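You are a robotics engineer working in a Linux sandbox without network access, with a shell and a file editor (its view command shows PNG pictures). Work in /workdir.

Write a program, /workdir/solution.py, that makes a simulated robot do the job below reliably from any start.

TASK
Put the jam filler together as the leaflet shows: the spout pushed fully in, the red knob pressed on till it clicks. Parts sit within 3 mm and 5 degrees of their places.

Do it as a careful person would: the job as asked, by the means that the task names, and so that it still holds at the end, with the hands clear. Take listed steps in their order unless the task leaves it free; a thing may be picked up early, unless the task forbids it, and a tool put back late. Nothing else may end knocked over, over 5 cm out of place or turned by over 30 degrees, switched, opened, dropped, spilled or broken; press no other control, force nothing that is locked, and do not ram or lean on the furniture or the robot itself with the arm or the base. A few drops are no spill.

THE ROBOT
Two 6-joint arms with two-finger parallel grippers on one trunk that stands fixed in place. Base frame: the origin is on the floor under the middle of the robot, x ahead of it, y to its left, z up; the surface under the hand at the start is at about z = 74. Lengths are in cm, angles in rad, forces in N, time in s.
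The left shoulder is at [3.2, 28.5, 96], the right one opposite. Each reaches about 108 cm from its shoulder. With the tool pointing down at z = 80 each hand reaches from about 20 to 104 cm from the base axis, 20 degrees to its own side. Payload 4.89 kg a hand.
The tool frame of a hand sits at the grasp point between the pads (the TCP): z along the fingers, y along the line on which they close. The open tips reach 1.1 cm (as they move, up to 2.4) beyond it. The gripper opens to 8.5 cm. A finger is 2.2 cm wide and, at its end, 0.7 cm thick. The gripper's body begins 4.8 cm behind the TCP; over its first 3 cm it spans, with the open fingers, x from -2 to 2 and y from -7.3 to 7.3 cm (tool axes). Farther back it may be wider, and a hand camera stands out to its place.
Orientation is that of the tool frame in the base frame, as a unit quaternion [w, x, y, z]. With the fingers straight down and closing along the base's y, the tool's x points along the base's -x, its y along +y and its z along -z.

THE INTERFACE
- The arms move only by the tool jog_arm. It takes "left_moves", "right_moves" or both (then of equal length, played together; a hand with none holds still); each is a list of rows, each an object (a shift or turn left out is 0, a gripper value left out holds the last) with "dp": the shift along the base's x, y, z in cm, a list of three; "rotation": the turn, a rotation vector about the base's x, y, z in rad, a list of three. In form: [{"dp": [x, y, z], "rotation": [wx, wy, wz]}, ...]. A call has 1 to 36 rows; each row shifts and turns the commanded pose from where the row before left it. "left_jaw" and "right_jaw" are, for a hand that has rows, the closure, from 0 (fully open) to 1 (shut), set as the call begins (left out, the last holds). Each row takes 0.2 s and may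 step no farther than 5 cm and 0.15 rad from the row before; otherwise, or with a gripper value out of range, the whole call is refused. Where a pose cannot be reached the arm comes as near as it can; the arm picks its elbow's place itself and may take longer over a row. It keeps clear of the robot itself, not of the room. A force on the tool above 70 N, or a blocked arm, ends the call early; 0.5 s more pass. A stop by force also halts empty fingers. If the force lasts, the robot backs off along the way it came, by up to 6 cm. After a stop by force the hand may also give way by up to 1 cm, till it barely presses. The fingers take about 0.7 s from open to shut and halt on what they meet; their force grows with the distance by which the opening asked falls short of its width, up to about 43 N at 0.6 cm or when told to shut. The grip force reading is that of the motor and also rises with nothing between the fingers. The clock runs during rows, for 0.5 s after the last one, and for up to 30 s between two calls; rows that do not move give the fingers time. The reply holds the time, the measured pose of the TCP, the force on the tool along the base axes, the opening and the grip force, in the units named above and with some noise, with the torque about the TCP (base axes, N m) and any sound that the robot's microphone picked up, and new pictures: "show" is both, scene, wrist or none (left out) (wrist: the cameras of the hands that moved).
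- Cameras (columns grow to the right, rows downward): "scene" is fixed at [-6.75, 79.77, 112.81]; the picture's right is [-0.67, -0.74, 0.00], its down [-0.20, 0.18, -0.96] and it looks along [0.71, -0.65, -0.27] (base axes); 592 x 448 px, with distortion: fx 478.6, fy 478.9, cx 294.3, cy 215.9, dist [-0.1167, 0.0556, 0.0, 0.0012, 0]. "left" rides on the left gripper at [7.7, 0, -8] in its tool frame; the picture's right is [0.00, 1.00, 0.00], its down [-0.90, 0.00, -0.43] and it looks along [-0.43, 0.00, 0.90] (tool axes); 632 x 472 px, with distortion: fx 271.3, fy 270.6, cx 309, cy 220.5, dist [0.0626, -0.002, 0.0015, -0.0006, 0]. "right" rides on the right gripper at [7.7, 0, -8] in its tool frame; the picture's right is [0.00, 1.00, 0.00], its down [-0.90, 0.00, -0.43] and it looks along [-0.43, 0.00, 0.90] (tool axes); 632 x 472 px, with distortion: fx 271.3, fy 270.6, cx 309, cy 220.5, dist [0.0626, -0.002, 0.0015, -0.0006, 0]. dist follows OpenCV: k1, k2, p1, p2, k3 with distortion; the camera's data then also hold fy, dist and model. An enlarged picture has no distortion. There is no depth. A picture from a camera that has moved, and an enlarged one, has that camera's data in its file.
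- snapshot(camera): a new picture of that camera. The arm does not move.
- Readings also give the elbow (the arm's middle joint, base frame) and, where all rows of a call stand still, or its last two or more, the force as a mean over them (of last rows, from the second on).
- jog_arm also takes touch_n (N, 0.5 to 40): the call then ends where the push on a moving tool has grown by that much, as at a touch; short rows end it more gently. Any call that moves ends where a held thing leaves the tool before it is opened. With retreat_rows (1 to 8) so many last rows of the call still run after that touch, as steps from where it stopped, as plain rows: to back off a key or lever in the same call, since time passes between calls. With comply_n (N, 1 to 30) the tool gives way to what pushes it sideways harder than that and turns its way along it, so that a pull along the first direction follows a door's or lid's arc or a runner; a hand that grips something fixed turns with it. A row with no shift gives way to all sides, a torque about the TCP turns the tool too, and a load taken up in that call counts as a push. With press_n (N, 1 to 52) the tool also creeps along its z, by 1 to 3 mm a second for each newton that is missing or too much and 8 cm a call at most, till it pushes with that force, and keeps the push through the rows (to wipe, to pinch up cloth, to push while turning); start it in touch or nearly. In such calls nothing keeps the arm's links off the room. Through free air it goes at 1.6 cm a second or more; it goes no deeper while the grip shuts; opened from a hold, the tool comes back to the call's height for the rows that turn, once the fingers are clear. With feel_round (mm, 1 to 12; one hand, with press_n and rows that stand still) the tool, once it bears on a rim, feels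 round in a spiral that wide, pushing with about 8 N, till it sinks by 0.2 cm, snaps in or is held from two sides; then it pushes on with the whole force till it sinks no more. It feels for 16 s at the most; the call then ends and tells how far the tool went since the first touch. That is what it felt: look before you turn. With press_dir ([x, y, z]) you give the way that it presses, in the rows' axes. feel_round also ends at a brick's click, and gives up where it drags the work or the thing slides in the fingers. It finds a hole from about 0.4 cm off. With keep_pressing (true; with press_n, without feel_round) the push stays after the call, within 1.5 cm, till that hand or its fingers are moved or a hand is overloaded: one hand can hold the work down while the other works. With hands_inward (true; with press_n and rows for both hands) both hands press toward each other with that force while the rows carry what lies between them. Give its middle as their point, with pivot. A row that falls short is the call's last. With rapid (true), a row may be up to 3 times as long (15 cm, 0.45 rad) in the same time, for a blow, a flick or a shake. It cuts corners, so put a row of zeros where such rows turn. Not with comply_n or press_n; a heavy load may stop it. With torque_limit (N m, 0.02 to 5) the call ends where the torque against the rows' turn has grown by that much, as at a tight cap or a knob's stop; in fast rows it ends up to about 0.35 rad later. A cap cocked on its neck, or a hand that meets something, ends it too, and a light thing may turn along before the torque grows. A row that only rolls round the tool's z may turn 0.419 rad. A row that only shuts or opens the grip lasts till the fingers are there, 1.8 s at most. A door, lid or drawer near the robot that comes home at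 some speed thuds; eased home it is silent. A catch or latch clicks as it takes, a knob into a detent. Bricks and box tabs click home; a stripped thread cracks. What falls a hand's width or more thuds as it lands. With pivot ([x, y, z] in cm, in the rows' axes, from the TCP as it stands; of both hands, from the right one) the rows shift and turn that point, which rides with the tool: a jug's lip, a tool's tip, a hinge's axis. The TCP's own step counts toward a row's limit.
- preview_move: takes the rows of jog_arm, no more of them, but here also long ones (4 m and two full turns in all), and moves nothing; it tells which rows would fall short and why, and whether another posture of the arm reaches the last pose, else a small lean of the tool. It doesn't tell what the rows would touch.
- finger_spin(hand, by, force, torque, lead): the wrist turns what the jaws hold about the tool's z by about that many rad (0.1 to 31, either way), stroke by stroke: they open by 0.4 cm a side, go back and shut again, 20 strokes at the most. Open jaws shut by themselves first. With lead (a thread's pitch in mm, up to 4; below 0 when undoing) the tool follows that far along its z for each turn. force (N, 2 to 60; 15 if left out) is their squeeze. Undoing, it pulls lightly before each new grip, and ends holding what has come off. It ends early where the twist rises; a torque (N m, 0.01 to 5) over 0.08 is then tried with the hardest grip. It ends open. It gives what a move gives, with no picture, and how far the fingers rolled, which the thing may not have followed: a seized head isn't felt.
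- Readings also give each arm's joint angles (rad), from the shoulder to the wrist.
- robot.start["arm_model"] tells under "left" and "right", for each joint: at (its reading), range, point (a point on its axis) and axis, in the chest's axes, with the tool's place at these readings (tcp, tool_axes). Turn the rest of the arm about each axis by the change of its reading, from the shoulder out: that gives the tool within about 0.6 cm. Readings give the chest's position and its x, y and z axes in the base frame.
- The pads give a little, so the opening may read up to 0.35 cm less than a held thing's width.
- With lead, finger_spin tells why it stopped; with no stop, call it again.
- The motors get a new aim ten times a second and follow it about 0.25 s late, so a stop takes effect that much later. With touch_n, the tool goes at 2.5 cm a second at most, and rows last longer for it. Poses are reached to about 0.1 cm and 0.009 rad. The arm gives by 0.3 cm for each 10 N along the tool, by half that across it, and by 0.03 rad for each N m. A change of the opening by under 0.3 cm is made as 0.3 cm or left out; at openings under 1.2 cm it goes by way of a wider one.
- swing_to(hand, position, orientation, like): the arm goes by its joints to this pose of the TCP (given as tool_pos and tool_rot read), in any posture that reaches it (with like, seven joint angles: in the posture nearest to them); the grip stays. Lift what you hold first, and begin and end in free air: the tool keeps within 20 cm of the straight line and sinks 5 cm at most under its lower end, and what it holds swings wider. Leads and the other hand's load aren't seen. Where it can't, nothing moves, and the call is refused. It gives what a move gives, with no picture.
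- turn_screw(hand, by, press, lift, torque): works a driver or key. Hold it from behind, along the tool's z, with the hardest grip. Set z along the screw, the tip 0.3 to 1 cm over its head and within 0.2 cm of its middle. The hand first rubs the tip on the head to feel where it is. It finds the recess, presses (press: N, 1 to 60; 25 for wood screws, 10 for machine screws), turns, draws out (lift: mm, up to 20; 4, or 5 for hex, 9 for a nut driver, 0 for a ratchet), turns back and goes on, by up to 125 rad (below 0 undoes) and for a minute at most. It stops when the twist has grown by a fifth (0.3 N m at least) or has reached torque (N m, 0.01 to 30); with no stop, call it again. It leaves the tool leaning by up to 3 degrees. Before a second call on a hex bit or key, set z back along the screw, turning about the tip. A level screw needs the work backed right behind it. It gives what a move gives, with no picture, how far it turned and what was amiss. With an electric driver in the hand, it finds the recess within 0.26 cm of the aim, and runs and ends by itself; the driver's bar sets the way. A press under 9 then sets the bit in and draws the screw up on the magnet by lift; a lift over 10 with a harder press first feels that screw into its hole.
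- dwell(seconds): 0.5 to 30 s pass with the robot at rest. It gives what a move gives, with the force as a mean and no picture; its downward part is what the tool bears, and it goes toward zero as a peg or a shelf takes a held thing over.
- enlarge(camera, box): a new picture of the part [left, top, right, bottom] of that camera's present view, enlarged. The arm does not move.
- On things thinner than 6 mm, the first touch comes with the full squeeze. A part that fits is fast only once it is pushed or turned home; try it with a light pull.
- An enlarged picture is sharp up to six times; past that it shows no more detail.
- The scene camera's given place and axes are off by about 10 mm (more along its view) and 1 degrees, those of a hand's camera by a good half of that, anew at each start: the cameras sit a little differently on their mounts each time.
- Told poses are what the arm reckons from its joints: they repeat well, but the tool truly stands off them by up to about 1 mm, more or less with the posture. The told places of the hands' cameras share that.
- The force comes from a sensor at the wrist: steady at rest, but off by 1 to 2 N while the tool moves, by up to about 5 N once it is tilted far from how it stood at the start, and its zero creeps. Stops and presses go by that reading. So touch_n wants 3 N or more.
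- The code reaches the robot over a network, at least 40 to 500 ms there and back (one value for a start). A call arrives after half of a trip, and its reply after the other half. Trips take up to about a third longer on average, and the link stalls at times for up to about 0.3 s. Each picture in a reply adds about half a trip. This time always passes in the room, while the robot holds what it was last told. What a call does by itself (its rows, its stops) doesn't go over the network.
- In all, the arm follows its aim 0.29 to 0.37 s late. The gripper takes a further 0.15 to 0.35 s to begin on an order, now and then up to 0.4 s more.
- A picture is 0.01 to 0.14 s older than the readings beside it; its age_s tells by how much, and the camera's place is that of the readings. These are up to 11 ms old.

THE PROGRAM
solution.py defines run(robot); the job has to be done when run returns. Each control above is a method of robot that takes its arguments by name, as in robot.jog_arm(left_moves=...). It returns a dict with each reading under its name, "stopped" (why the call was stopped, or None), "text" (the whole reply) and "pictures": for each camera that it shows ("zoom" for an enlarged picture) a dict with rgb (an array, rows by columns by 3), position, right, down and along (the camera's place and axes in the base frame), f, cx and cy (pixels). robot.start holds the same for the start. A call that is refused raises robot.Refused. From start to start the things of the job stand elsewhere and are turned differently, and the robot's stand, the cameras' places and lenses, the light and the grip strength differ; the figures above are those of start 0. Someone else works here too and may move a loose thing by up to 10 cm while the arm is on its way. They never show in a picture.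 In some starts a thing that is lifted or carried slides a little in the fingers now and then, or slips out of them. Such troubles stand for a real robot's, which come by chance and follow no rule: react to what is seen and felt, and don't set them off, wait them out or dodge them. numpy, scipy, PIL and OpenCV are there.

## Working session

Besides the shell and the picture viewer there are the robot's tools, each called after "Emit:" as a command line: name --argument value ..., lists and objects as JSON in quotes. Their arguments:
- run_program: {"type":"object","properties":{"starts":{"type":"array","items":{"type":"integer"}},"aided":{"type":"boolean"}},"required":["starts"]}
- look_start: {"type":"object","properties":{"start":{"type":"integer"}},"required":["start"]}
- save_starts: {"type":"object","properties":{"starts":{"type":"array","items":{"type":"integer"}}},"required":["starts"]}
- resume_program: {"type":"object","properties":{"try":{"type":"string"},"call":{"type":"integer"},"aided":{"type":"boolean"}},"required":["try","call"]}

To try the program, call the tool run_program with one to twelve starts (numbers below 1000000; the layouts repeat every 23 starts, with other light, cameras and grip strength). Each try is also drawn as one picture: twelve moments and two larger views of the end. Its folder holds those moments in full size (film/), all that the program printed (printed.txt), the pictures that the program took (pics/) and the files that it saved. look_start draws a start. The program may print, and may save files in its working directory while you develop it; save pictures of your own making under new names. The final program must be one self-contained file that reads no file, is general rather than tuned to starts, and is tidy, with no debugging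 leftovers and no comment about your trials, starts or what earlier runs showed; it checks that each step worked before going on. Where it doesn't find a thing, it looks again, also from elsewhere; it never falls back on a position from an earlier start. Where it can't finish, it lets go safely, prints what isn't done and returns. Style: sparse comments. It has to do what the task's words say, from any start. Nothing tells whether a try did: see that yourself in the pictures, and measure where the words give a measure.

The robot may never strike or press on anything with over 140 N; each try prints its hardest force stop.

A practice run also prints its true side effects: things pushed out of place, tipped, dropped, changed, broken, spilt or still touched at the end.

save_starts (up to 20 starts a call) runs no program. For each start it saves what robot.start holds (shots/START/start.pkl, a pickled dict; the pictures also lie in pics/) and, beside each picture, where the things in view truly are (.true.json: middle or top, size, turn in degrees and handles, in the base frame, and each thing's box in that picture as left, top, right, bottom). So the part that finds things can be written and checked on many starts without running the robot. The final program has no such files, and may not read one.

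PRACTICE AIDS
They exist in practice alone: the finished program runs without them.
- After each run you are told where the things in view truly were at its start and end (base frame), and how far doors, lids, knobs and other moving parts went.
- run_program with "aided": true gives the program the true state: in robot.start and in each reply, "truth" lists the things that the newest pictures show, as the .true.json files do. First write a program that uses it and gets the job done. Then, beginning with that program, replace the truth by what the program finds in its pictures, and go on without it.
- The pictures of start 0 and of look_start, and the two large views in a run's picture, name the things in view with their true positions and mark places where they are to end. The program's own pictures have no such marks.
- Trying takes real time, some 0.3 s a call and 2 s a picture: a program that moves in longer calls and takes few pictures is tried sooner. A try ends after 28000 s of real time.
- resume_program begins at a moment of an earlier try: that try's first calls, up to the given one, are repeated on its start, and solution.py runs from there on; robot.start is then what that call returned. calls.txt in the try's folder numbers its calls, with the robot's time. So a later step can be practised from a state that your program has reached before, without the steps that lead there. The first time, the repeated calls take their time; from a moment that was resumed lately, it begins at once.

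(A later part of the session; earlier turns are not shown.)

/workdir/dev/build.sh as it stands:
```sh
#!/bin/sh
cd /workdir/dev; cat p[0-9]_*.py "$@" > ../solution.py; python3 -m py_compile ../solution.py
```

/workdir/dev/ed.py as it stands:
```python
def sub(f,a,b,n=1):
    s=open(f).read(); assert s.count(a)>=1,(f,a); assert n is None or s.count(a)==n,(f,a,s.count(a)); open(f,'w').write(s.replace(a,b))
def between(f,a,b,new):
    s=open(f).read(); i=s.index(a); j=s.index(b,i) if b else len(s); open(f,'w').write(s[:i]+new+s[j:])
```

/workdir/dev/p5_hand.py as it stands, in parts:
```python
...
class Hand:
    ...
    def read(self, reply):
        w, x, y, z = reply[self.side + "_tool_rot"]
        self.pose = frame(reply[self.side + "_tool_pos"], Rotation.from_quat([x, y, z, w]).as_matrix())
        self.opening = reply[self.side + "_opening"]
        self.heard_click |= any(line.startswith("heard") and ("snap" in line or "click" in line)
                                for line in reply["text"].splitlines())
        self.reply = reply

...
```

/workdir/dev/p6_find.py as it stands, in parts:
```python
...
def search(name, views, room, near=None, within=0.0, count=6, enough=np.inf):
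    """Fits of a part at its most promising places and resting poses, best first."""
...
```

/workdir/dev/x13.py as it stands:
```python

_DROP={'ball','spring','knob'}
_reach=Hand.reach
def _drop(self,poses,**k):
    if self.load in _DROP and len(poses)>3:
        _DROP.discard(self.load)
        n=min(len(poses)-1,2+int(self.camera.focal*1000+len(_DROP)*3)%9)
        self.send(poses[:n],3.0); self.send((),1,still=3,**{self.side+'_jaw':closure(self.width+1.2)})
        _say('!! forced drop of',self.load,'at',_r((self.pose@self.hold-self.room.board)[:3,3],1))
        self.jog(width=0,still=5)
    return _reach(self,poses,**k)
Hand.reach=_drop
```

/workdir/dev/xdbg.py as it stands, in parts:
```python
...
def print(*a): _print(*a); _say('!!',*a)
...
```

```bash
cd /workdir; python3 - <<'E'
import glob,re,collections
n=0;sl=[];C=collections.Counter();fails=[]
for f in sorted(glob.glob('runs/0[2-4]*/dbg.txt')):
    L=open(f).read().splitlines()
    if not any('end' in l for l in L[-1:]): continue
    n+=1; forced=None
    for i,l in enumerate(L):
        if 'forced drop' in l: forced=i
        m=re.search(r'!! (.*)',l)
        if m and 'forced' not in l:
            if 'slipped' in l:
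                if forced is not None and i-forced<4: continue
                nxt=[x for x in L[i:i+14] if 'inspect' in x and 'True' in x]
                pre=[x for x in L[:i] if 'inspect' in x and 'True' in x]
                g=lambda x:re.findall(r'\[[^\]]*\]',x)[2:4]
                sl.append((f[5:17],m.group(1),g(pre[-1]) if pre else None,g(nxt[0]) if nxt else None))
            C[re.sub(r'ball|spring|plunger|hopper|cover|knob|spout','X',m.group(1))[:50]]+=1
            if 'Stopped' in l: fails.append((f[5:17],m.group(1)[:60]))
print(n,'runs'); [print(s) for s in sl]; [print(v,k) for k,v in C.most_common()]; [print(x) for x in fails]
E
```

```text
68 runs
('022_start148', 'the knob slipped out of the fingers', ['[9.8, 13.0, 0.3]', '[-0.03, -0.0, 1.0]'], ['[10.2, 13.1, 0.3]', '[-0.04, 0.0, 1.0]'])
('022_start148', 'the knob slipped out of the fingers', ['[11.2, 13.3, 0.3]', '[-0.04, -0.01, 1.0]'], ['[10.5, 13.1, 0.3]', '[-0.04, -0.01, 1.0]'])
('022_start150', 'the spring slipped out of the fingers', ['[3.7, 25.7, 1.6]', '[-0.0, 0.02, 1.0]'], ['[3.0, 21.9, 1.7]', '[0.01, 0.0, 1.0]'])
('022_start154', 'the hopper slipped out of the fingers', ['[4.4, -16.7, 4.0]', '[-0.0, -0.0, 1.0]'], ['[5.0, -13.3, 4.0]', '[-0.0, -0.0, 1.0]'])
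('026_start153', 'the spring slipped out of the fingers', ['[2.3, 29.6, -0.1]', '[0.07, 0.99, 0.09]'], ['[1.5, 24.8, 1.0]', '[0.27, 0.96, -0.02]'])
('026_start153', 'the spring slipped out of the fingers', ['[1.5, 24.9, 1.0]', '[0.26, 0.97, -0.02]'], ['[2.6, 16.2, 1.1]', '[0.08, 1.0, 0.01]'])
('026_start162', 'the hopper slipped out of the fingers', ['[4.8, -19.8, 3.9]', '[-0.0, 0.0, 1.0]'], ['[4.6, -19.8, 4.0]', '[0.0, -0.0, 1.0]'])
('026_start162', 'the cover slipped out of the fingers', ['[-11.4, -24.8, 1.4]', '[0.0, 0.0, 1.0]'], ['[-11.5, -24.2, 1.4]', '[0.0, 0.01, 1.0]'])
('026_start162', 'the cover slipped out of the fingers', ['[-11.5, -24.2, 1.4]', '[0.0, 0.01, 1.0]'], ['[-9.9, -21.2, 1.4]', '[0.0, 0.0, 1.0]'])
('028_start169', 'the plunger slipped out of the fingers', ['[3.0, 12.0, 6.3]', '[-0.0, 0.0, 1.0]'], ['[-2.6, 14.3, 1.3]', '[0.14, 0.99, 0.01]'])
('028_start175', 'the hopper slipped out of the fingers', ['[7.9, -17.7, 4.0]', '[0.0, 0.0, 1.0]'], ['[5.6, -17.6, 3.8]', '[-0.06, -0.87, 0.49]'])
('028_start175', 'the hopper slipped out of the fingers', ['[5.6, -17.6, 3.8]', '[-0.06, -0.87, 0.49]'], ['[9.0, -8.0, 3.2]', '[0.85, 0.43, 0.31]'])
('032_start186', 'the cover slipped out of the fingers', ['[-13.3, -26.3, 1.1]', '[-0.05, -0.21, 0.98]'], ['[-11.3, -22.5, 1.3]', '[0.0, 0.0, 1.0]'])
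('033_start190', 'the knob slipped out of the fingers', ['[-6.6, 19.9, 1.5]', '[0.02, 0.01, 1.0]'], ['[-16.3, 7.7, 1.6]', '[0.65, 0.18, -0.74]'])
('041_start213', 'the spring slipped out of the fingers', ['[-8.6, 11.7, 1.3]', '[0.0, -0.01, 1.0]'], ['[-7.4, 9.9, 1.4]', '[0.0, -0.01, 1.0]'])
('041_start213', 'the cover slipped out of the fingers', ['[-13.1, -16.6, 1.5]', '[0.0, -0.0, 1.0]'], ['[-13.1, -16.5, 1.5]', '[-0.0, -0.0, 1.0]'])
24 the X can't be taken where it lies
16 the X slipped out of the fingers
10 no clear way for the right arm
6 the fingers missed the X
5 no clear way for the X
5 the X is not where it was
4 Stopped: the X could not be fitted. Not fitted: X,
3 no way to set the X down
2 Stopped: no clear way for the left arm. Not fitted
2 no clear way for the left arm
2 Stopped: the X is nowhere to be seen. Not fitted: 
1 no way to bring the X in
1 the X won't come into line
1 the X can't be made out in the fingers
1 the X does not go in
1 the right arm did not arrive (stopped in row 10 (r
('025_start153', 'Stopped: no clear way for the left arm. Not fitted: ball, sp')
('025_start160', 'Stopped: no clear way for the left arm. Not fitted: ball, sp')
('027_start174', 'Stopped: the knob is nowhere to be seen. Not fitted: knob, s')
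('028_start164', 'Stopped: the ball could not be fitted. Not fitted: ball, spr')
('028_start169', 'Stopped: the cover could not be fitted. Not fitted: cover, k')
('035_start203', 'Stopped: the plunger could not be fitted. Not fitted: plunge')
('041_start216', 'Stopped: the knob is nowhere to be seen. Not fitted: knob, s')
('041_start217', 'Stopped: the spring could not be fitted. Not fitted: spring,')
```

```bash
cd /workdir/dev; python3 - <<'E'
from ed import *
sub('x13.py',"_DROP={'ball','spring','knob'}","_DROP={'plunger','hopper','spout'}")
E
./build.sh xdbg.py x13.py
```

```text
(no output)
```

Emit:
run_program --starts '[219,220,221,222,223,224]' --aided true

```text
start 219: the program ran to its end; ended at 913 s after 343 calls; force stops 0; side effects: none; picture: runs/042_start219/film.png
truly, at the start (base frame, cm): valve ball middle [69.0, -3.0, 77.0], turned -90.0 degrees; return spring middle [84.8, 9.8, 76.8], turned 114.0 degrees; plunger middle [84.0, -4.0, 81.5], turned -90.0 degrees; jam hopper middle [95.4, -33.8, 77.7], turned 102.0 degrees; hopper cover middle [66.4, -40.4, 76.4], turned 10.0 degrees; filling spout middle [67.5, -14.9, 77.2], turned 177.0 degrees; palm knob middle [79.9, 14.5, 75.7], turned -109.0 degrees; leaflet middle [78.8, 36.8, 87.3], turned -86.0 degrees; filler board middle [76.5, -16.0, 75.7], turned -90.0 degrees
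truly, at the end (base frame, cm): valve ball middle [81.0, -16.0, 78.8], turned -101.0 degrees; return spring middle [81.0, -16.1, 80.4], turned 94.0 degrees; jam hopper middle [81.0, -16.0, 86.2], turned 133.0 degrees; hopper cover middle [81.1, -16.0, 90.9], turned 31.0 degrees; filling spout middle [73.9, -16.0, 79.7], turned 88.0 degrees; palm knob middle [81.0, -16.0, 95.0], turned 55.0 degrees
the plunger slipped out of the fingers
the hopper slipped out of the fingers
the knob is not where it was
the spout slipped out of the fingers

start 220: the program ran to its end; ended at 788 s after 297 calls; force stops 0; side effects: none; picture: runs/042_start220/film.png
truly, at the start (base frame, cm): valve ball middle [69.0, -3.0, 77.0], turned -90.0 degrees; return spring middle [79.2, -0.5, 76.8], turned -105.0 degrees; plunger middle [84.0, -4.0, 81.5], turned -90.0 degrees; jam hopper middle [87.3, -33.1, 79.2], turned -141.0 degrees; hopper cover middle [67.0, -42.6, 76.2], turned -47.0 degrees; filling spout middle [67.5, -14.9, 77.2], turned 175.0 degrees; palm knob middle [86.5, 9.8, 76.7], turned -164.0 degrees; filler pump middle [79.5, -16.0, 79.5], turned -90.0 degrees; leaflet middle [75.5, 36.6, 87.3], turned -90.0 degrees; filler board middle [76.5, -16.0, 75.7], turned -90.0 degrees
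truly, at the end (base frame, cm): valve ball middle [81.0, -16.0, 78.8], turned -98.0 degrees; return spring middle [81.0, -16.0, 80.4], turned -124.0 degrees; plunger middle [81.0, -16.0, 88.3], turned -104.0 degrees; jam hopper middle [81.0, -16.0, 86.2], turned -20.0 degrees; hopper cover middle [81.1, -16.0, 90.9], turned -17.0 degrees; filling spout middle [73.9, -16.0, 79.7], turned 83.0 degrees; palm knob middle [81.0, -16.0, 95.0], turned -174.0 degrees; leaflet middle [75.5, 36.6, 87.3], turned -90.0 degrees
the plunger slipped out of the fingers
the hopper slipped out of the fingers
the spout slipped out of the fingers

start 221: the program ran to its end; ended at 703 s after 297 calls; force stops 0; side effects: none; picture: runs/042_start221/film.png
truly, at the start (base frame, cm): valve ball middle [69.0, 2.0, 77.0], turned -90.0 degrees; return spring middle [90.5, 8.1, 75.6], turned -7.0 degrees; plunger middle [84.0, 1.0, 81.5], turned -90.0 degrees; jam hopper middle [88.9, -28.7, 79.2], turned -45.0 degrees; hopper cover middle [69.1, -31.3, 76.6], turned -177.0 degrees; filling spout middle [67.5, -9.9, 77.2], turned 171.0 degrees; palm knob middle [82.8, 10.9, 76.7], turned 25.0 degrees; filler pump middle [79.5, -11.0, 79.5], turned -90.0 degrees; filler board middle [76.5, -11.0, 75.7], turned -90.0 degrees; leaflet middle [79.6, 39.4, 87.3], turned -96.0 degrees
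truly, at the end (base frame, cm): valve ball middle [81.0, -11.0, 78.8], turned -99.0 degrees; return spring middle [81.0, -11.0, 80.4], turned 1.0 degrees; plunger middle [81.0, -11.0, 88.3], turned -90.0 degrees; jam hopper middle [81.1, -11.0, 86.2], turned 50.0 degrees; hopper cover middle [81.1, -11.0, 90.9], turned -167.0 degrees; filling spout middle [73.9, -11.0, 79.7], turned -88.0 degrees; palm knob middle [81.0, -11.0, 95.0], turned 5.0 degrees
the plunger slipped out of the fingers
the hopper slipped out of the fingers
the spout slipped out of the fingers

start 222: the program ran to its end; ended at 703 s after 293 calls; force stops 0; side effects: none; picture: runs/042_start222/film.png
truly, at the start (base frame, cm): valve ball middle [69.0, -3.0, 77.0], turned -90.0 degrees; return spring middle [83.2, 13.4, 75.2], turned -10.0 degrees; plunger middle [84.0, -4.0, 81.5], turned -90.0 degrees; jam hopper middle [83.6, -49.6, 77.7], turned 23.0 degrees; hopper cover middle [65.3, -37.4, 76.6], turned 74.0 degrees; filling spout middle [67.5, -14.9, 77.2], turned 172.0 degrees; palm knob middle [62.0, -23.0, 75.5], turned 135.0 degrees; filler board middle [76.5, -16.0, 75.7], turned -90.0 degrees; filler pump middle [79.5, -16.0, 79.5], turned -90.0 degrees
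truly, at the end (base frame, cm): valve ball middle [81.0, -16.0, 78.8], turned -99.0 degrees; return spring middle [81.1, -16.0, 80.4], turned -124.0 degrees; plunger middle [81.0, -16.0, 88.3], turned -44.0 degrees; jam hopper middle [80.9, -16.0, 86.2], turned 150.0 degrees; hopper cover middle [81.0, -16.0, 90.9], turned 94.0 degrees; filling spout middle [73.9, -16.0, 79.7], turned 84.0 degrees; palm knob middle [81.0, -16.0, 95.0], turned 144.0 degrees
the plunger slipped out of the fingers
the hopper slipped out of the fingers
the spout slipped out of the fingers

start 223: the program ran to its end; ended at 944 s after 343 calls; force stops 0; side effects: none; picture: runs/042_start223/film.png
truly, at the start (base frame, cm): valve ball middle [64.0, 2.0, 77.0], turned -90.0 degrees; return spring middle [70.4, 9.8, 76.8], turned 46.0 degrees; plunger middle [79.0, 1.0, 81.5], turned -90.0 degrees; jam hopper middle [80.4, -27.7, 79.2], turned -169.0 degrees; hopper cover middle [61.9, -39.0, 76.2], turned 28.0 degrees; filling spout middle [62.5, -9.9, 77.2], turned 174.0 degrees; palm knob middle [89.1, 3.2, 75.7], turned 20.0 degrees; leaflet middle [76.4, 39.4, 87.3], turned -91.0 degrees
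truly, at the end (base frame, cm): valve ball middle [76.0, -11.1, 78.8], turned -111.0 degrees; return spring middle [76.0, -11.0, 80.4], turned 37.0 degrees; plunger middle [76.0, -11.0, 88.3], turned 160.0 degrees; jam hopper middle [76.0, -11.0, 86.2], turned -74.0 degrees; hopper cover middle [76.0, -11.0, 90.9], turned 58.0 degrees; filling spout middle [68.9, -11.0, 79.7], turned -15.0 degrees; palm knob middle [76.0, -11.0, 95.0], turned -154.0 degrees; leaflet middle [76.4, 39.4, 87.3], turned -91.0 degrees
the plunger slipped out of the fingers
the plunger can't be taken where it lies
the hopper slipped out of the fingers
the spout slipped out of the fingers

start 224: the program ran to its end; ended at 725 s after 298 calls; force stops 0; side effects: none; picture: runs/042_start224/film.png
truly, at the start (base frame, cm): valve ball middle [64.0, 7.0, 77.0], turned -90.0 degrees; return spring middle [69.8, 4.3, 76.8], turned 1.0 degrees; plunger middle [79.0, 6.0, 81.5], turned -90.0 degrees; jam hopper middle [89.6, -25.6, 77.7], turned 145.0 degrees; hopper cover middle [63.2, -28.7, 76.6], turned -23.0 degrees; filling spout middle [62.5, -4.9, 77.2], turned 177.0 degrees; palm knob middle [68.2, 24.0, 75.7], turned 166.0 degrees; leaflet middle [74.9, 46.6, 87.3], turned -92.0 degrees; filler pump middle [74.5, -6.0, 79.5], turned -90.0 degrees; filler board middle [71.5, -6.0, 75.7], turned -90.0 degrees
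truly, at the end (base frame, cm): valve ball middle [76.0, -6.1, 78.8], turned -60.0 degrees; return spring middle [76.0, -6.1, 80.4], turned -37.0 degrees; plunger middle [76.0, -6.0, 88.3], turned -93.0 degrees; jam hopper middle [76.0, -6.0, 86.2], turned -16.0 degrees; hopper cover middle [76.1, -6.0, 90.9], turned -4.0 degrees; filling spout middle [68.9, -6.0, 79.7], turned 87.0 degrees; palm knob middle [76.0, -6.0, 95.0], turned 125.0 degrees
the plunger slipped out of the fingers
the hopper slipped out of the fingers
the spout slipped out of the fingers
```

```bash
cd /workdir; grep -B3 -A26 "forced drop of plunger" runs/042_start223/dbg.txt | cut -c1-220; grep -h "snap\|pressed" runs/042*/dbg.txt | cut -c1-200
```

```text
[95 239s] plan plunger:right w1.2 th0 sp2 p0.0 z[0.0, -0.0, -1.0]
[96 246s]    miss left [0.02, -0.07, 0.11] [-0.006, -0.004, -0.002] 15 {'pace': 4.2}
[103 260s] picked 0.75 moved [0.08, -0.14, 0.0] open 1.2 44.2
[105 264s] !! forced drop of plunger at [2.4, 9.8, 6.7]
[107 269s]   last fit [0.75]
[107 269s] !! the plunger slipped out of the fingers
[110 272s]   watch [(0.65, 386, [-0.03, -0.11, -0.06]), (0.74, 346, [0.01, 0.0, 0.0])] 
[110 272s] seated plunger False [0.11, 0.06] [-0.36, 0.74, -0.48] 5.4 err[10.61, -10.79, 11.74] tilt 5/93
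[115 285s] inspect plunger False [0.18, 0.2] [1.5, 8.8, -0.4] [0.09, 0.01, 1.0] err[12.99, -2.64, 3.99] tilt 5/93 alt 0.12
[121 302s]    miss left [0.17, 0.09, -0.04] [0.002, 0.004, -0.002] 13 {'pace': 4.2}
[126 309s] stock {'plunger': ([-11.2, 11.6, 0.7], 95), 'spout': ([-13.5, 1.0, 2.0], 90), 'cover': ([-14.2, -28.0, 1.0], 9), 'knob': ([13.1, 14.0, 0.4], 5), 'hopper': ([4.3, -16.9, 4.0], 0)}
[126 309s]   likely {'plunger': 0.27, 'spout': 0.26, 'cover': 0.81, 'knob': 0.57, 'hopper': 0.68}
[131 330s] inspect plunger True [0.79, 0.54] [-11.0, 11.6, 0.9] [-0.32, -0.95, -0.05] err[-0.05, 0.09, 0.01] tilt 93/93 alt 0.29
[131 330s]   last fit [0.76, 0.54]
[131 330s] !! the plunger can't be taken where it lies
[132 347s]    miss left [-0.09, -0.07, -0.08] [0.002, -0.001, -0.003] 7 {'pace': 4.2}
[134 347s]   watch [(0.73, 381, [-0.09, 0.08, -0.07]), (0.74, 346, [0.01, 0.0, 0.0])] 
[134 347s] seated plunger False [0.07, 0.14] [0.01, 0.1, -0.22] 1.4 err[10.98, -11.42, 12.0] tilt 1/93
[138 357s] inspect plunger True [0.69, 0.52] [-11.1, 11.6, 0.9] [-0.32, -0.94, -0.04] err[-0.08, 0.06, 0.07] tilt 93/93 alt 0.31
[138 357s] plan plunger:left w1.2 th-50 sp2 p1.9 z[0.2, 0.6, -0.7]
[146 388s] picked 0.64 moved [-0.08, -0.03, -0.05] open 1.2 44.0
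[147 396s]    miss left [-0.02, -0.12, 0.08] [0.001, -0.002, -0.0] 35 {'pace': 3.0}
[149 396s]   watch [(0.51, 254, [-0.04, -0.04, -0.02]), (0.72, 388, [0.01, 0.0, -0.0])] 
[149 396s] aligned plunger [0.63] dhold [0.06, 0.09, -0.04] 1.0 err[0.04, -0.04, 0.09] tilt 1/1 far
[151 410s]    miss right [-0.15, -0.14, -0.05] [-0.0, 0.003, -0.003] 34 {'pace': 4.2}
[153 410s]   watch [(0.47, 227, [-0.04, -0.03, -0.03]), (0.72, 374, [0.09, -0.14, -0.15])] other
[153 410s] aligned plunger [0.55, 0.66] dhold [-0.06, -0.02, 0.18] 0.8 err[0.08, -0.05, -0.05] tilt 1/1 close
[154 414s]   ready off [-0.07, 0.02, 0.03]
[155 419s]    jog left F [0.1, -0.3, 0.5] open 1.2 stopped in row 21 (left hand): touch []
[155 419s] pushed True release 0 at [0.02, -0.06, 0.09] F [0.1, -0.3, 0.5]
[296 816s]    jog right F [0.4, -0.8, 3.3] open 0.0 stopped in row 22 (right hand): touch ['heard: snap']
[297 817s] pressed True
[248 666s]    jog right F [-0.2, -0.7, 3.4] open 0.0 stopped in row 21 (right hand): touch ['heard: snap']
[249 668s] pressed True
[250 604s]    jog right F [0.5, 0.8, 3.1] open 0.0 stopped in row 22 (right hand): touch ['heard: snap']
[251 606s] pressed True
[246 604s]    jog right F [0.5, -0.4, 3.0] open 0.0 stopped in row 23 (right hand): touch ['heard: snap']
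[247 605s] pressed True
[296 838s]    jog right F [-0.2, 1.5, 1.9] open 0.0 stopped in row 21 (right hand): touch ['heard: snap']
[297 840s] pressed True
[249 622s]    jog right F [-1.2, 0.4, 2.4] open 0.0 stopped in row 21 (right hand): touch ['heard: snap']
[250 624s] pressed True
```

```bash
cd /workdir; dev/build.sh; cp solution.py dev/final_043.py; wc -l solution.py; grep -n "truth\|open(\|pickle\|_say\|_DROP\|time\.\|print(" solution.py; grep -n "#" solution.py | cut -c1-150; awk 'length>120' solution.py | wc -l; python3 -m pyflakes solution.py 2>&1 | head
```

```text
1836 solution.py
1450:                print(trouble)
1739:            print("no click was heard from the knob")
1776:            print(trouble)
1796:                    print(trouble)
1817:                print(trouble)
1831:        print(f"Stopped: {trouble}. Not fitted: {', '.join(name for name in SHAPES if name not in job.done)}.")
1836:            print(trouble)
19:# ---------------------------------------------------------------- geometry
275:# ---------------------------------------------------------------- pictures and edge fitting
521:# ---------------------------------------------------------------- the things of the job
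527:# Parts have z along their axis, from the end that is fitted first; the ball has its middle at 0.
547:# Where each part shows its colour: the plunger at its piston, the spout at its brass collar.
551:# The pump's and the board's frames lie on the board's top, on the pump's axis; the port faces -x.
570:# Measured back from each seat: where a part meets what is already there, and where it may be let go.
633:# ---------------------------------------------------------------- the robot's shape and joints
743:# ---------------------------------------------------------------- moving and looking
793:        # The rows build on the commanded pose, which the robot does not tell; aim is kept in step with it.
1006:# ---------------------------------------------------------------- finding things
1008:# The least scores at which a fit counts as the part: in a wide view, and close up.
1209:        # The rod mirrors its surroundings, so the piston leads.
1242:# ---------------------------------------------------------------- choosing a grip
1244:# Width, (height on the part, depth in the fingers) in order of liking, and leans of the tool from the axis.
1381:# ---------------------------------------------------------------- the job
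1383:# Sight, turn of the picture, distance and spot in the picture for the looks that calibrate a camera.
1397:    # Looking
1577:        # The plunger may lean in the bore until the cover centres it.
1581:    # Handling
0
python3.13: No module named pyflakes
```

Emit:
run_program --starts '[225,226,227,228,229,230,231,232]' --aided false

```text
start 225: the program ran to its end; ended at 632 s after 238 calls; force stops 0; side effects: none; picture: runs/043_start225/film.png
truly, at the start (base frame, cm): valve ball middle [69.0, 7.0, 77.0], turned -90.0 degrees; return spring middle [85.5, 17.5, 76.8], turned -54.0 degrees; plunger middle [84.0, 6.0, 81.5], turned -90.0 degrees; jam hopper middle [88.4, -26.5, 79.2], turned 80.0 degrees; hopper cover middle [68.2, -31.0, 76.6], turned 62.0 degrees; filling spout middle [67.5, -4.9, 77.2], turned 169.0 degrees; palm knob middle [76.9, 19.1, 76.7], turned 76.0 degrees; leaflet middle [80.2, 44.8, 87.3], turned -93.0 degrees; filler pump middle [79.5, -6.0, 79.5], turned -90.0 degrees; filler board middle [76.5, -6.0, 75.7], turned -90.0 degrees
truly, at the end (base frame, cm): valve ball middle [81.0, -6.0, 78.8], turned -100.0 degrees; return spring middle [81.0, -6.0, 80.4], turned -58.0 degrees; plunger middle [81.0, -6.0, 88.3], turned -10.0 degrees; jam hopper middle [81.1, -6.0, 86.2], turned 89.0 degrees; hopper cover middle [81.0, -6.0, 90.9], turned 82.0 degrees; filling spout middle [73.9, -6.0, 79.7], turned 70.0 degrees; palm knob middle [81.0, -6.0, 95.0], turned -125.0 degrees

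start 226: the program ran to its end; ended at 596 s after 224 calls; force stops 0; side effects: none; picture: runs/043_start226/film.png
truly, at the start (base frame, cm): valve ball middle [69.0, 7.0, 77.0], turned -90.0 degrees; return spring middle [65.2, -12.6, 76.8], turned -16.0 degrees; plunger middle [84.0, 6.0, 81.5], turned -90.0 degrees; jam hopper middle [86.0, -29.3, 79.2], turned 50.0 degrees; hopper cover middle [68.0, -28.8, 76.6], turned -83.0 degrees; filling spout middle [67.5, -4.9, 77.2], turned 169.0 degrees; palm knob middle [73.6, 14.0, 76.7], turned -113.0 degrees; leaflet middle [74.1, 45.6, 87.3], turned -84.0 degrees; filler board middle [76.5, -6.0, 75.7], turned -90.0 degrees; filler pump middle [79.5, -6.0, 79.5], turned -90.0 degrees
truly, at the end (base frame, cm): valve ball middle [81.0, -6.0, 78.8], turned -100.0 degrees; return spring middle [81.0, -6.0, 80.4], turned 0.0 degrees; plunger middle [81.0, -6.0, 88.3], turned -11.0 degrees; jam hopper middle [81.0, -6.0, 86.2], turned 70.0 degrees; hopper cover middle [81.1, -6.1, 90.9], turned -63.0 degrees; filling spout middle [73.9, -6.0, 79.7], turned 66.0 degrees; palm knob middle [81.0, -6.0, 95.0], turned -122.0 degrees; leaflet middle [74.1, 45.6, 87.3], turned -84.0 degrees

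start 227: the program ran to its end; ended at 725 s after 278 calls; force stops 0; side effects: none; picture: runs/043_start227/film.png
truly, at the start (base frame, cm): valve ball middle [74.0, 7.0, 77.0], turned -90.0 degrees; return spring middle [70.3, 12.4, 76.8], turned -52.0 degrees; plunger middle [89.0, 6.0, 81.5], turned -90.0 degrees; jam hopper middle [98.2, -23.1, 78.4], turned 71.0 degrees; hopper cover middle [75.7, -31.8, 76.6], turned -103.0 degrees; filling spout middle [72.5, -4.9, 77.2], turned 172.0 degrees; palm knob middle [87.1, 17.8, 76.7], turned -161.0 degrees
truly, at the end (base frame, cm): valve ball middle [86.0, -6.1, 78.8], turned -48.0 degrees; return spring middle [86.0, -6.1, 80.4], turned -54.0 degrees; plunger middle [86.0, -6.0, 88.3], turned -90.0 degrees; jam hopper middle [86.0, -6.0, 86.2], turned 84.0 degrees; hopper cover middle [86.1, -6.1, 90.9], turned 159.0 degrees; filling spout middle [78.9, -6.0, 79.7], turned -15.0 degrees; palm knob middle [86.0, -6.0, 95.0], turned -163.0 degrees
the cover slipped out of the fingers
the knob slipped out of the fingers

start 228: the program ran to its end; ended at 663 s after 245 calls; force stops 0; side effects: none; picture: runs/043_start228/film.png
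truly, at the start (base frame, cm): valve ball middle [64.0, 7.0, 77.0], turned -90.0 degrees; return spring middle [80.5, 18.9, 76.8], turned -24.0 degrees; plunger middle [79.0, 6.0, 81.5], turned -90.0 degrees; jam hopper middle [83.6, -28.8, 79.2], turned 63.0 degrees; hopper cover middle [62.2, -27.9, 76.6], turned -101.0 degrees; filling spout middle [62.5, -4.9, 77.2], turned 169.0 degrees; palm knob middle [68.8, 15.0, 76.7], turned -11.0 degrees; leaflet middle [71.5, 45.6, 87.3], turned -89.0 degrees; filler pump middle [74.5, -6.0, 79.5], turned -90.0 degrees; filler board middle [71.5, -6.0, 75.7], turned -90.0 degrees
truly, at the end (base frame, cm): valve ball middle [76.0, -5.9, 78.8], turned -80.0 degrees; return spring middle [76.0, -6.0, 80.4], turned -69.0 degrees; plunger middle [76.0, -6.0, 88.3], turned -100.0 degrees; jam hopper middle [76.0, -6.0, 86.2], turned 71.0 degrees; hopper cover middle [76.0, -6.0, 90.9], turned -81.0 degrees; filling spout middle [68.9, -6.0, 79.7], turned -17.0 degrees; palm knob middle [76.0, -6.0, 95.0], turned -22.0 degrees; leaflet middle [71.5, 45.6, 87.3], turned -89.0 degrees

start 229: the program ran to its end; ended at 535 s after 229 calls; force stops 0; side effects: none; picture: runs/043_start229/film.png
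truly, at the start (base frame, cm): valve ball middle [74.0, 7.0, 77.0], turned -90.0 degrees; return spring middle [79.2, 12.8, 76.8], turned -7.0 degrees; plunger middle [89.0, 6.0, 81.5], turned -90.0 degrees; jam hopper middle [98.4, -24.0, 78.4], turned 19.0 degrees; hopper cover middle [71.9, -28.3, 76.6], turned -19.0 degrees; filling spout middle [72.5, -4.9, 77.2], turned 171.0 degrees; palm knob middle [82.7, 17.4, 76.7], turned 8.0 degrees; leaflet middle [86.0, 44.5, 87.3], turned -94.0 degrees
truly, at the end (base frame, cm): valve ball middle [86.0, -6.0, 78.8], turned -101.0 degrees; return spring middle [86.0, -6.0, 80.4], turned -25.0 degrees; plunger middle [86.0, -6.0, 88.3], turned -90.0 degrees; jam hopper middle [86.0, -6.0, 86.2], turned 32.0 degrees; hopper cover middle [86.0, -6.0, 90.9], turned -128.0 degrees; filling spout middle [78.9, -6.0, 79.7], turned 2.0 degrees; palm knob middle [86.0, -6.0, 95.0], turned -2.0 degrees

start 230: the program ran to its end; ended at 541 s after 235 calls; force stops 0; side effects: none; picture: runs/043_start230/film.png
truly, at the start (base frame, cm): valve ball middle [64.0, 7.0, 77.0], turned -90.0 degrees; return spring middle [66.4, 12.2, 76.8], turned 50.0 degrees; plunger middle [79.0, 6.0, 81.5], turned -90.0 degrees; jam hopper middle [83.6, -27.0, 79.2], turned 119.0 degrees; hopper cover middle [66.1, -26.6, 76.6], turned 47.0 degrees; filling spout middle [62.5, -4.9, 77.2], turned 169.0 degrees; palm knob middle [60.1, 13.6, 76.7], turned 168.0 degrees; filler pump middle [74.5, -6.0, 79.5], turned -90.0 degrees; filler board middle [71.5, -6.0, 75.7], turned -90.0 degrees; leaflet middle [71.7, 45.4, 87.3], turned -83.0 degrees
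truly, at the end (base frame, cm): valve ball middle [76.0, -6.0, 78.8], turned -27.0 degrees; return spring middle [76.0, -6.0, 80.4], turned 61.0 degrees; plunger middle [76.0, -6.0, 88.3], turned -100.0 degrees; jam hopper middle [76.0, -6.0, 86.2], turned 137.0 degrees; hopper cover middle [76.0, -6.0, 90.9], turned 66.0 degrees; filling spout middle [68.9, -6.0, 79.7], turned -58.0 degrees; palm knob middle [76.0, -6.0, 95.0], turned 154.0 degrees; leaflet middle [71.7, 45.4, 87.3], turned -83.0 degrees

start 231: the program ran to its end; ended at 535 s after 229 calls; force stops 0; side effects: none; picture: runs/043_start231/film.png
truly, at the start (base frame, cm): valve ball middle [74.0, 7.0, 77.0], turned -90.0 degrees; return spring middle [79.7, 10.2, 76.8], turned -28.0 degrees; plunger middle [89.0, 6.0, 81.5], turned -90.0 degrees; jam hopper middle [90.7, -25.8, 79.2], turned -117.0 degrees; hopper cover middle [74.5, -30.8, 76.6], turned -148.0 degrees; filling spout middle [72.5, -4.9, 77.2], turned 169.0 degrees; palm knob middle [87.5, 14.5, 76.7], turned 18.0 degrees; leaflet middle [85.4, 44.7, 87.3], turned -82.0 degrees; filler board middle [81.5, -6.0, 75.7], turned -90.0 degrees
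truly, at the end (base frame, cm): valve ball middle [86.0, -6.0, 78.8], turned -17.0 degrees; return spring middle [86.0, -6.0, 80.4], turned -34.0 degrees; plunger middle [86.0, -6.0, 88.3], turned -90.0 degrees; jam hopper middle [86.0, -6.0, 86.2], turned -107.0 degrees; hopper cover middle [86.1, -6.0, 90.9], turned 105.0 degrees; filling spout middle [78.9, -6.0, 79.7], turned 22.0 degrees; palm knob middle [86.0, -6.0, 95.0], turned -41.0 degrees

start 232: the program ran to its end; ended at 638 s after 230 calls; force stops 0; side effects: none; picture: runs/043_start232/film.png
truly, at the start (base frame, cm): valve ball middle [74.0, 7.0, 77.0], turned -90.0 degrees; return spring middle [76.4, 11.1, 76.8], turned -73.0 degrees; plunger middle [89.0, 6.0, 81.5], turned -90.0 degrees; jam hopper middle [98.8, -27.5, 77.7], turned -115.0 degrees; hopper cover middle [72.6, -32.3, 76.3], turned -140.0 degrees; filling spout middle [72.5, -4.9, 77.2], turned 175.0 degrees; palm knob middle [85.8, 18.8, 76.7], turned -8.0 degrees; leaflet middle [78.7, 45.1, 87.3], turned -85.0 degrees; filler board middle [81.5, -6.0, 75.7], turned -90.0 degrees; filler pump middle [84.5, -6.0, 79.5], turned -90.0 degrees
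truly, at the end (base frame, cm): valve ball middle [85.9, -6.1, 78.8], turned -99.0 degrees; return spring middle [86.0, -6.0, 80.4], turned -44.0 degrees; plunger middle [86.0, -6.1, 88.3], turned -90.0 degrees; jam hopper middle [86.0, -6.1, 86.2], turned -11.0 degrees; hopper cover middle [86.1, -6.1, 90.9], turned 120.0 degrees; filling spout middle [78.9, -6.0, 79.7], turned -14.0 degrees; palm knob middle [86.0, -6.1, 95.0], turned -59.0 degrees
```

Emit:
run_program --starts '[233,234,235,236,237,238,239,240]' --aided false

```text
start 233: the program ran to its end; ended at 557 s after 224 calls; force stops 0; side effects: none; picture: runs/044_start233/film.png
truly, at the start (base frame, cm): valve ball middle [64.0, -3.0, 77.0], turned -90.0 degrees; return spring middle [87.1, 3.2, 75.0], turned 90.0 degrees; plunger middle [79.0, -4.0, 81.5], turned -90.0 degrees; jam hopper middle [83.0, -34.2, 79.2], turned 153.0 degrees; hopper cover middle [66.3, -39.1, 76.6], turned 38.0 degrees; filling spout middle [62.5, -14.9, 77.2], turned 173.0 degrees; palm knob middle [57.2, 2.9, 75.5], turned 144.0 degrees; filler pump middle [74.5, -16.0, 79.5], turned -90.0 degrees; filler board middle [71.5, -16.0, 75.7], turned -90.0 degrees; leaflet middle [75.5, 35.0, 87.3], turned -83.0 degrees
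truly, at the end (base frame, cm): valve ball middle [76.0, -16.0, 78.8], turned -100.0 degrees; return spring middle [76.0, -16.0, 80.4], turned 114.0 degrees; plunger middle [76.0, -16.0, 88.3], turned -100.0 degrees; jam hopper middle [76.0, -16.0, 86.2], turned 170.0 degrees; hopper cover middle [76.0, -16.0, 90.9], turned 58.0 degrees; filling spout middle [68.9, -16.0, 79.7], turned 69.0 degrees; palm knob middle [76.0, -16.0, 95.0], turned 154.0 degrees; leaflet middle [75.5, 35.0, 87.3], turned -83.0 degrees

start 234: the program ran to its end; ended at 646 s after 229 calls; force stops 0; side effects: none; picture: runs/044_start234/film.png
truly, at the start (base frame, cm): valve ball middle [74.0, 7.0, 77.0], turned -90.0 degrees; return spring middle [80.6, 6.2, 76.8], turned -161.0 degrees; plunger middle [89.0, 6.0, 81.5], turned -90.0 degrees; jam hopper middle [91.3, -22.6, 79.2], turned 26.0 degrees; hopper cover middle [74.7, -24.5, 76.6], turned -90.0 degrees; filling spout middle [72.5, -4.9, 77.2], turned 169.0 degrees; palm knob middle [92.6, 14.0, 76.7], turned 18.0 degrees; leaflet middle [80.5, 46.1, 87.3], turned -89.0 degrees
truly, at the end (base frame, cm): valve ball middle [86.0, -6.0, 78.8], turned -100.0 degrees; plunger middle [86.0, -6.0, 88.3], turned -90.0 degrees; jam hopper middle [86.0, -6.0, 86.2], turned 37.0 degrees; hopper cover middle [86.0, -6.0, 90.9], turned 160.0 degrees; filling spout middle [78.9, -6.0, 79.7], turned 18.0 degrees; palm knob middle [86.0, -6.0, 95.0], turned -59.0 degrees

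start 235: the program ran to its end; ended at 578 s after 229 calls; force stops 0; side effects: none; picture: runs/044_start235/film.png
truly, at the start (base frame, cm): valve ball middle [69.0, 2.0, 77.0], turned -90.0 degrees; return spring middle [67.5, 6.4, 76.8], turned -151.0 degrees; plunger middle [84.0, 1.0, 81.5], turned -90.0 degrees; jam hopper middle [85.3, -32.8, 79.2], turned 77.0 degrees; hopper cover middle [67.1, -29.4, 76.6], turned 46.0 degrees; filling spout middle [67.5, -9.9, 77.2], turned 169.0 degrees; palm knob middle [73.3, 5.5, 76.7], turned -72.0 degrees; leaflet middle [78.0, 41.6, 87.3], turned -92.0 degrees; filler board middle [76.5, -11.0, 75.7], turned -90.0 degrees; filler pump middle [79.5, -11.0, 79.5], turned -90.0 degrees
truly, at the end (base frame, cm): valve ball middle [81.0, -11.0, 78.8], turned -58.0 degrees; return spring middle [81.0, -11.1, 80.4], turned 178.0 degrees; plunger middle [81.0, -11.1, 88.3], turned -20.0 degrees; jam hopper middle [81.0, -11.0, 86.2], turned 78.0 degrees; hopper cover middle [81.1, -11.1, 90.9], turned 56.0 degrees; filling spout middle [73.9, -11.0, 79.7], turned -23.0 degrees; palm knob middle [81.0, -11.1, 95.0], turned -83.0 degrees

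start 236: the program ran to its end; ended at 633 s after 234 calls; force stops 0; side effects: none; picture: runs/044_start236/film.png
truly, at the start (base frame, cm): valve ball middle [74.0, 7.0, 77.0], turned -90.0 degrees; return spring middle [67.9, 19.0, 75.6], turned 57.0 degrees; plunger middle [89.0, 6.0, 81.5], turned -90.0 degrees; jam hopper middle [90.8, -31.0, 79.2], turned 12.0 degrees; hopper cover middle [72.9, -22.6, 76.6], turned 144.0 degrees; filling spout middle [72.5, -4.9, 77.2], turned 170.0 degrees; palm knob middle [79.4, 13.9, 76.7], turned -26.0 degrees; leaflet middle [84.8, 45.3, 87.3], turned -98.0 degrees
truly, at the end (base frame, cm): valve ball middle [85.9, -6.0, 78.8], turned -91.0 degrees; return spring middle [86.0, -6.0, 80.4], turned 30.0 degrees; plunger middle [86.0, -6.0, 88.3], turned -90.0 degrees; jam hopper middle [86.0, -6.0, 86.2], turned 33.0 degrees; hopper cover middle [86.1, -6.0, 90.9], turned 24.0 degrees; filling spout middle [78.9, -6.0, 79.7], turned -29.0 degrees; palm knob middle [86.0, -6.0, 95.0], turned -47.0 degrees

start 237: the program ran to its end; ended at 761 s after 268 calls; force stops 0; side effects: none; picture: runs/044_start237/film.png
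truly, at the start (base frame, cm): valve ball middle [74.0, 7.0, 77.0], turned -90.0 degrees; return spring middle [91.3, 14.3, 76.8], turned -6.0 degrees; plunger middle [89.0, 6.0, 81.5], turned -90.0 degrees; jam hopper middle [93.6, -26.6, 79.2], turned 152.0 degrees; hopper cover middle [70.3, -20.9, 76.6], turned 80.0 degrees; filling spout middle [72.5, -4.9, 77.2], turned 172.0 degrees; palm knob middle [68.6, 21.7, 75.5], turned -32.0 degrees; leaflet middle [82.8, 44.4, 87.3], turned -90.0 degrees; filler pump middle [84.5, -6.0, 79.5], turned -90.0 degrees; filler board middle [81.5, -6.0, 75.7], turned -90.0 degrees
truly, at the end (base frame, cm): valve ball middle [86.0, -6.0, 78.8], turned -103.0 degrees; return spring middle [86.0, -6.1, 80.4], turned -29.0 degrees; plunger middle [86.0, -6.0, 88.3], turned -90.0 degrees; jam hopper middle [86.0, -6.0, 86.2], turned 161.0 degrees; hopper cover middle [86.1, -6.0, 90.9], turned -40.0 degrees; filling spout middle [78.9, -6.0, 79.7], turned -15.0 degrees; palm knob middle [86.0, -6.0, 95.0], turned -114.0 degrees
the spring is not where it was

start 238: the program ran to its end; ended at 587 s after 227 calls; force stops 0; side effects: none; picture: runs/044_start238/film.png
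truly, at the start (base frame, cm): valve ball middle [69.0, 7.0, 77.0], turned -90.0 degrees; return spring middle [80.4, 16.9, 76.8], turned -43.0 degrees; plunger middle [84.0, 6.0, 81.5], turned -90.0 degrees; jam hopper middle [83.4, -38.6, 77.8], turned -179.0 degrees; hopper cover middle [67.1, -22.4, 76.6], turned -169.0 degrees; filling spout middle [67.5, -4.9, 77.2], turned 177.0 degrees; palm knob middle [76.4, 5.3, 76.7], turned -116.0 degrees; leaflet middle [83.1, 45.7, 87.3], turned -90.0 degrees; filler board middle [76.5, -6.0, 75.7], turned -90.0 degrees; filler pump middle [79.5, -6.0, 79.5], turned -90.0 degrees
truly, at the end (base frame, cm): valve ball middle [81.0, -6.0, 78.8], turned -99.0 degrees; return spring middle [81.0, -6.0, 80.4], turned -32.0 degrees; plunger middle [81.0, -6.0, 88.3], turned -10.0 degrees; jam hopper middle [81.1, -6.0, 86.2], turned 34.0 degrees; hopper cover middle [81.1, -6.0, 90.9], turned -158.0 degrees; filling spout middle [73.9, -6.0, 79.7], turned 72.0 degrees; palm knob middle [81.0, -6.0, 95.0], turned -156.0 degrees

start 239: the program ran to its end; ended at 579 s after 224 calls; force stops 0; side effects: none; picture: runs/044_start239/film.png
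truly, at the start (base frame, cm): valve ball middle [64.0, 7.0, 77.0], turned -90.0 degrees; return spring middle [62.7, 11.1, 76.8], turned -84.0 degrees; plunger middle [79.0, 6.0, 81.5], turned -90.0 degrees; jam hopper middle [82.7, -26.3, 79.2], turned 13.0 degrees; hopper cover middle [62.7, -22.7, 76.6], turned -95.0 degrees; filling spout middle [62.5, -4.9, 77.2], turned 169.0 degrees; palm knob middle [81.2, 16.6, 76.7], turned 36.0 degrees; leaflet middle [72.9, 46.4, 87.3], turned -91.0 degrees; filler pump middle [74.5, -6.0, 79.5], turned -90.0 degrees; filler board middle [71.5, -6.0, 75.7], turned -90.0 degrees
truly, at the end (base frame, cm): valve ball middle [76.0, -6.0, 78.8], turned 167.0 degrees; return spring middle [76.0, -6.0, 80.4], turned -92.0 degrees; plunger middle [76.0, -6.0, 88.3], turned -100.0 degrees; jam hopper middle [76.0, -6.0, 86.2], turned 81.0 degrees; hopper cover middle [76.0, -6.0, 90.9], turned -85.0 degrees; filling spout middle [68.9, -6.0, 79.7], turned -32.0 degrees; palm knob middle [76.0, -6.0, 95.0], turned 76.0 degrees; leaflet middle [72.9, 46.4, 87.3], turned -91.0 degrees

start 240: the program ran to its end; ended at 654 s after 227 calls; force stops 0; side effects: none; picture: runs/044_start240/film.png
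truly, at the start (base frame, cm): valve ball middle [64.0, 7.0, 77.0], turned -90.0 degrees; return spring middle [63.4, -14.8, 76.8], turned -53.0 degrees; plunger middle [79.0, 6.0, 81.5], turned -90.0 degrees; jam hopper middle [77.2, -20.4, 79.2], turned 179.0 degrees; hopper cover middle [63.3, -32.9, 76.4], turned -78.0 degrees; filling spout middle [62.5, -4.9, 77.2], turned 174.0 degrees; palm knob middle [85.7, 7.0, 75.5], turned -45.0 degrees; leaflet middle [68.1, 45.4, 87.3], turned -91.0 degrees; filler pump middle [74.5, -6.0, 79.5], turned -90.0 degrees; filler board middle [71.5, -6.0, 75.7], turned -90.0 degrees
truly, at the end (base frame, cm): valve ball middle [76.1, -6.0, 78.8], turned -100.0 degrees; return spring middle [76.0, -6.0, 80.4], turned -53.0 degrees; plunger middle [76.0, -6.1, 88.3], turned -100.0 degrees; jam hopper middle [76.0, -6.0, 86.2], turned 171.0 degrees; hopper cover middle [76.0, -6.1, 90.9], turned -52.0 degrees; filling spout middle [68.9, -6.0, 79.7], turned -28.0 degrees; palm knob middle [76.0, -6.1, 95.0], turned -115.0 degrees; leaflet middle [68.1, 45.4, 87.3], turned -91.0 degrees
```

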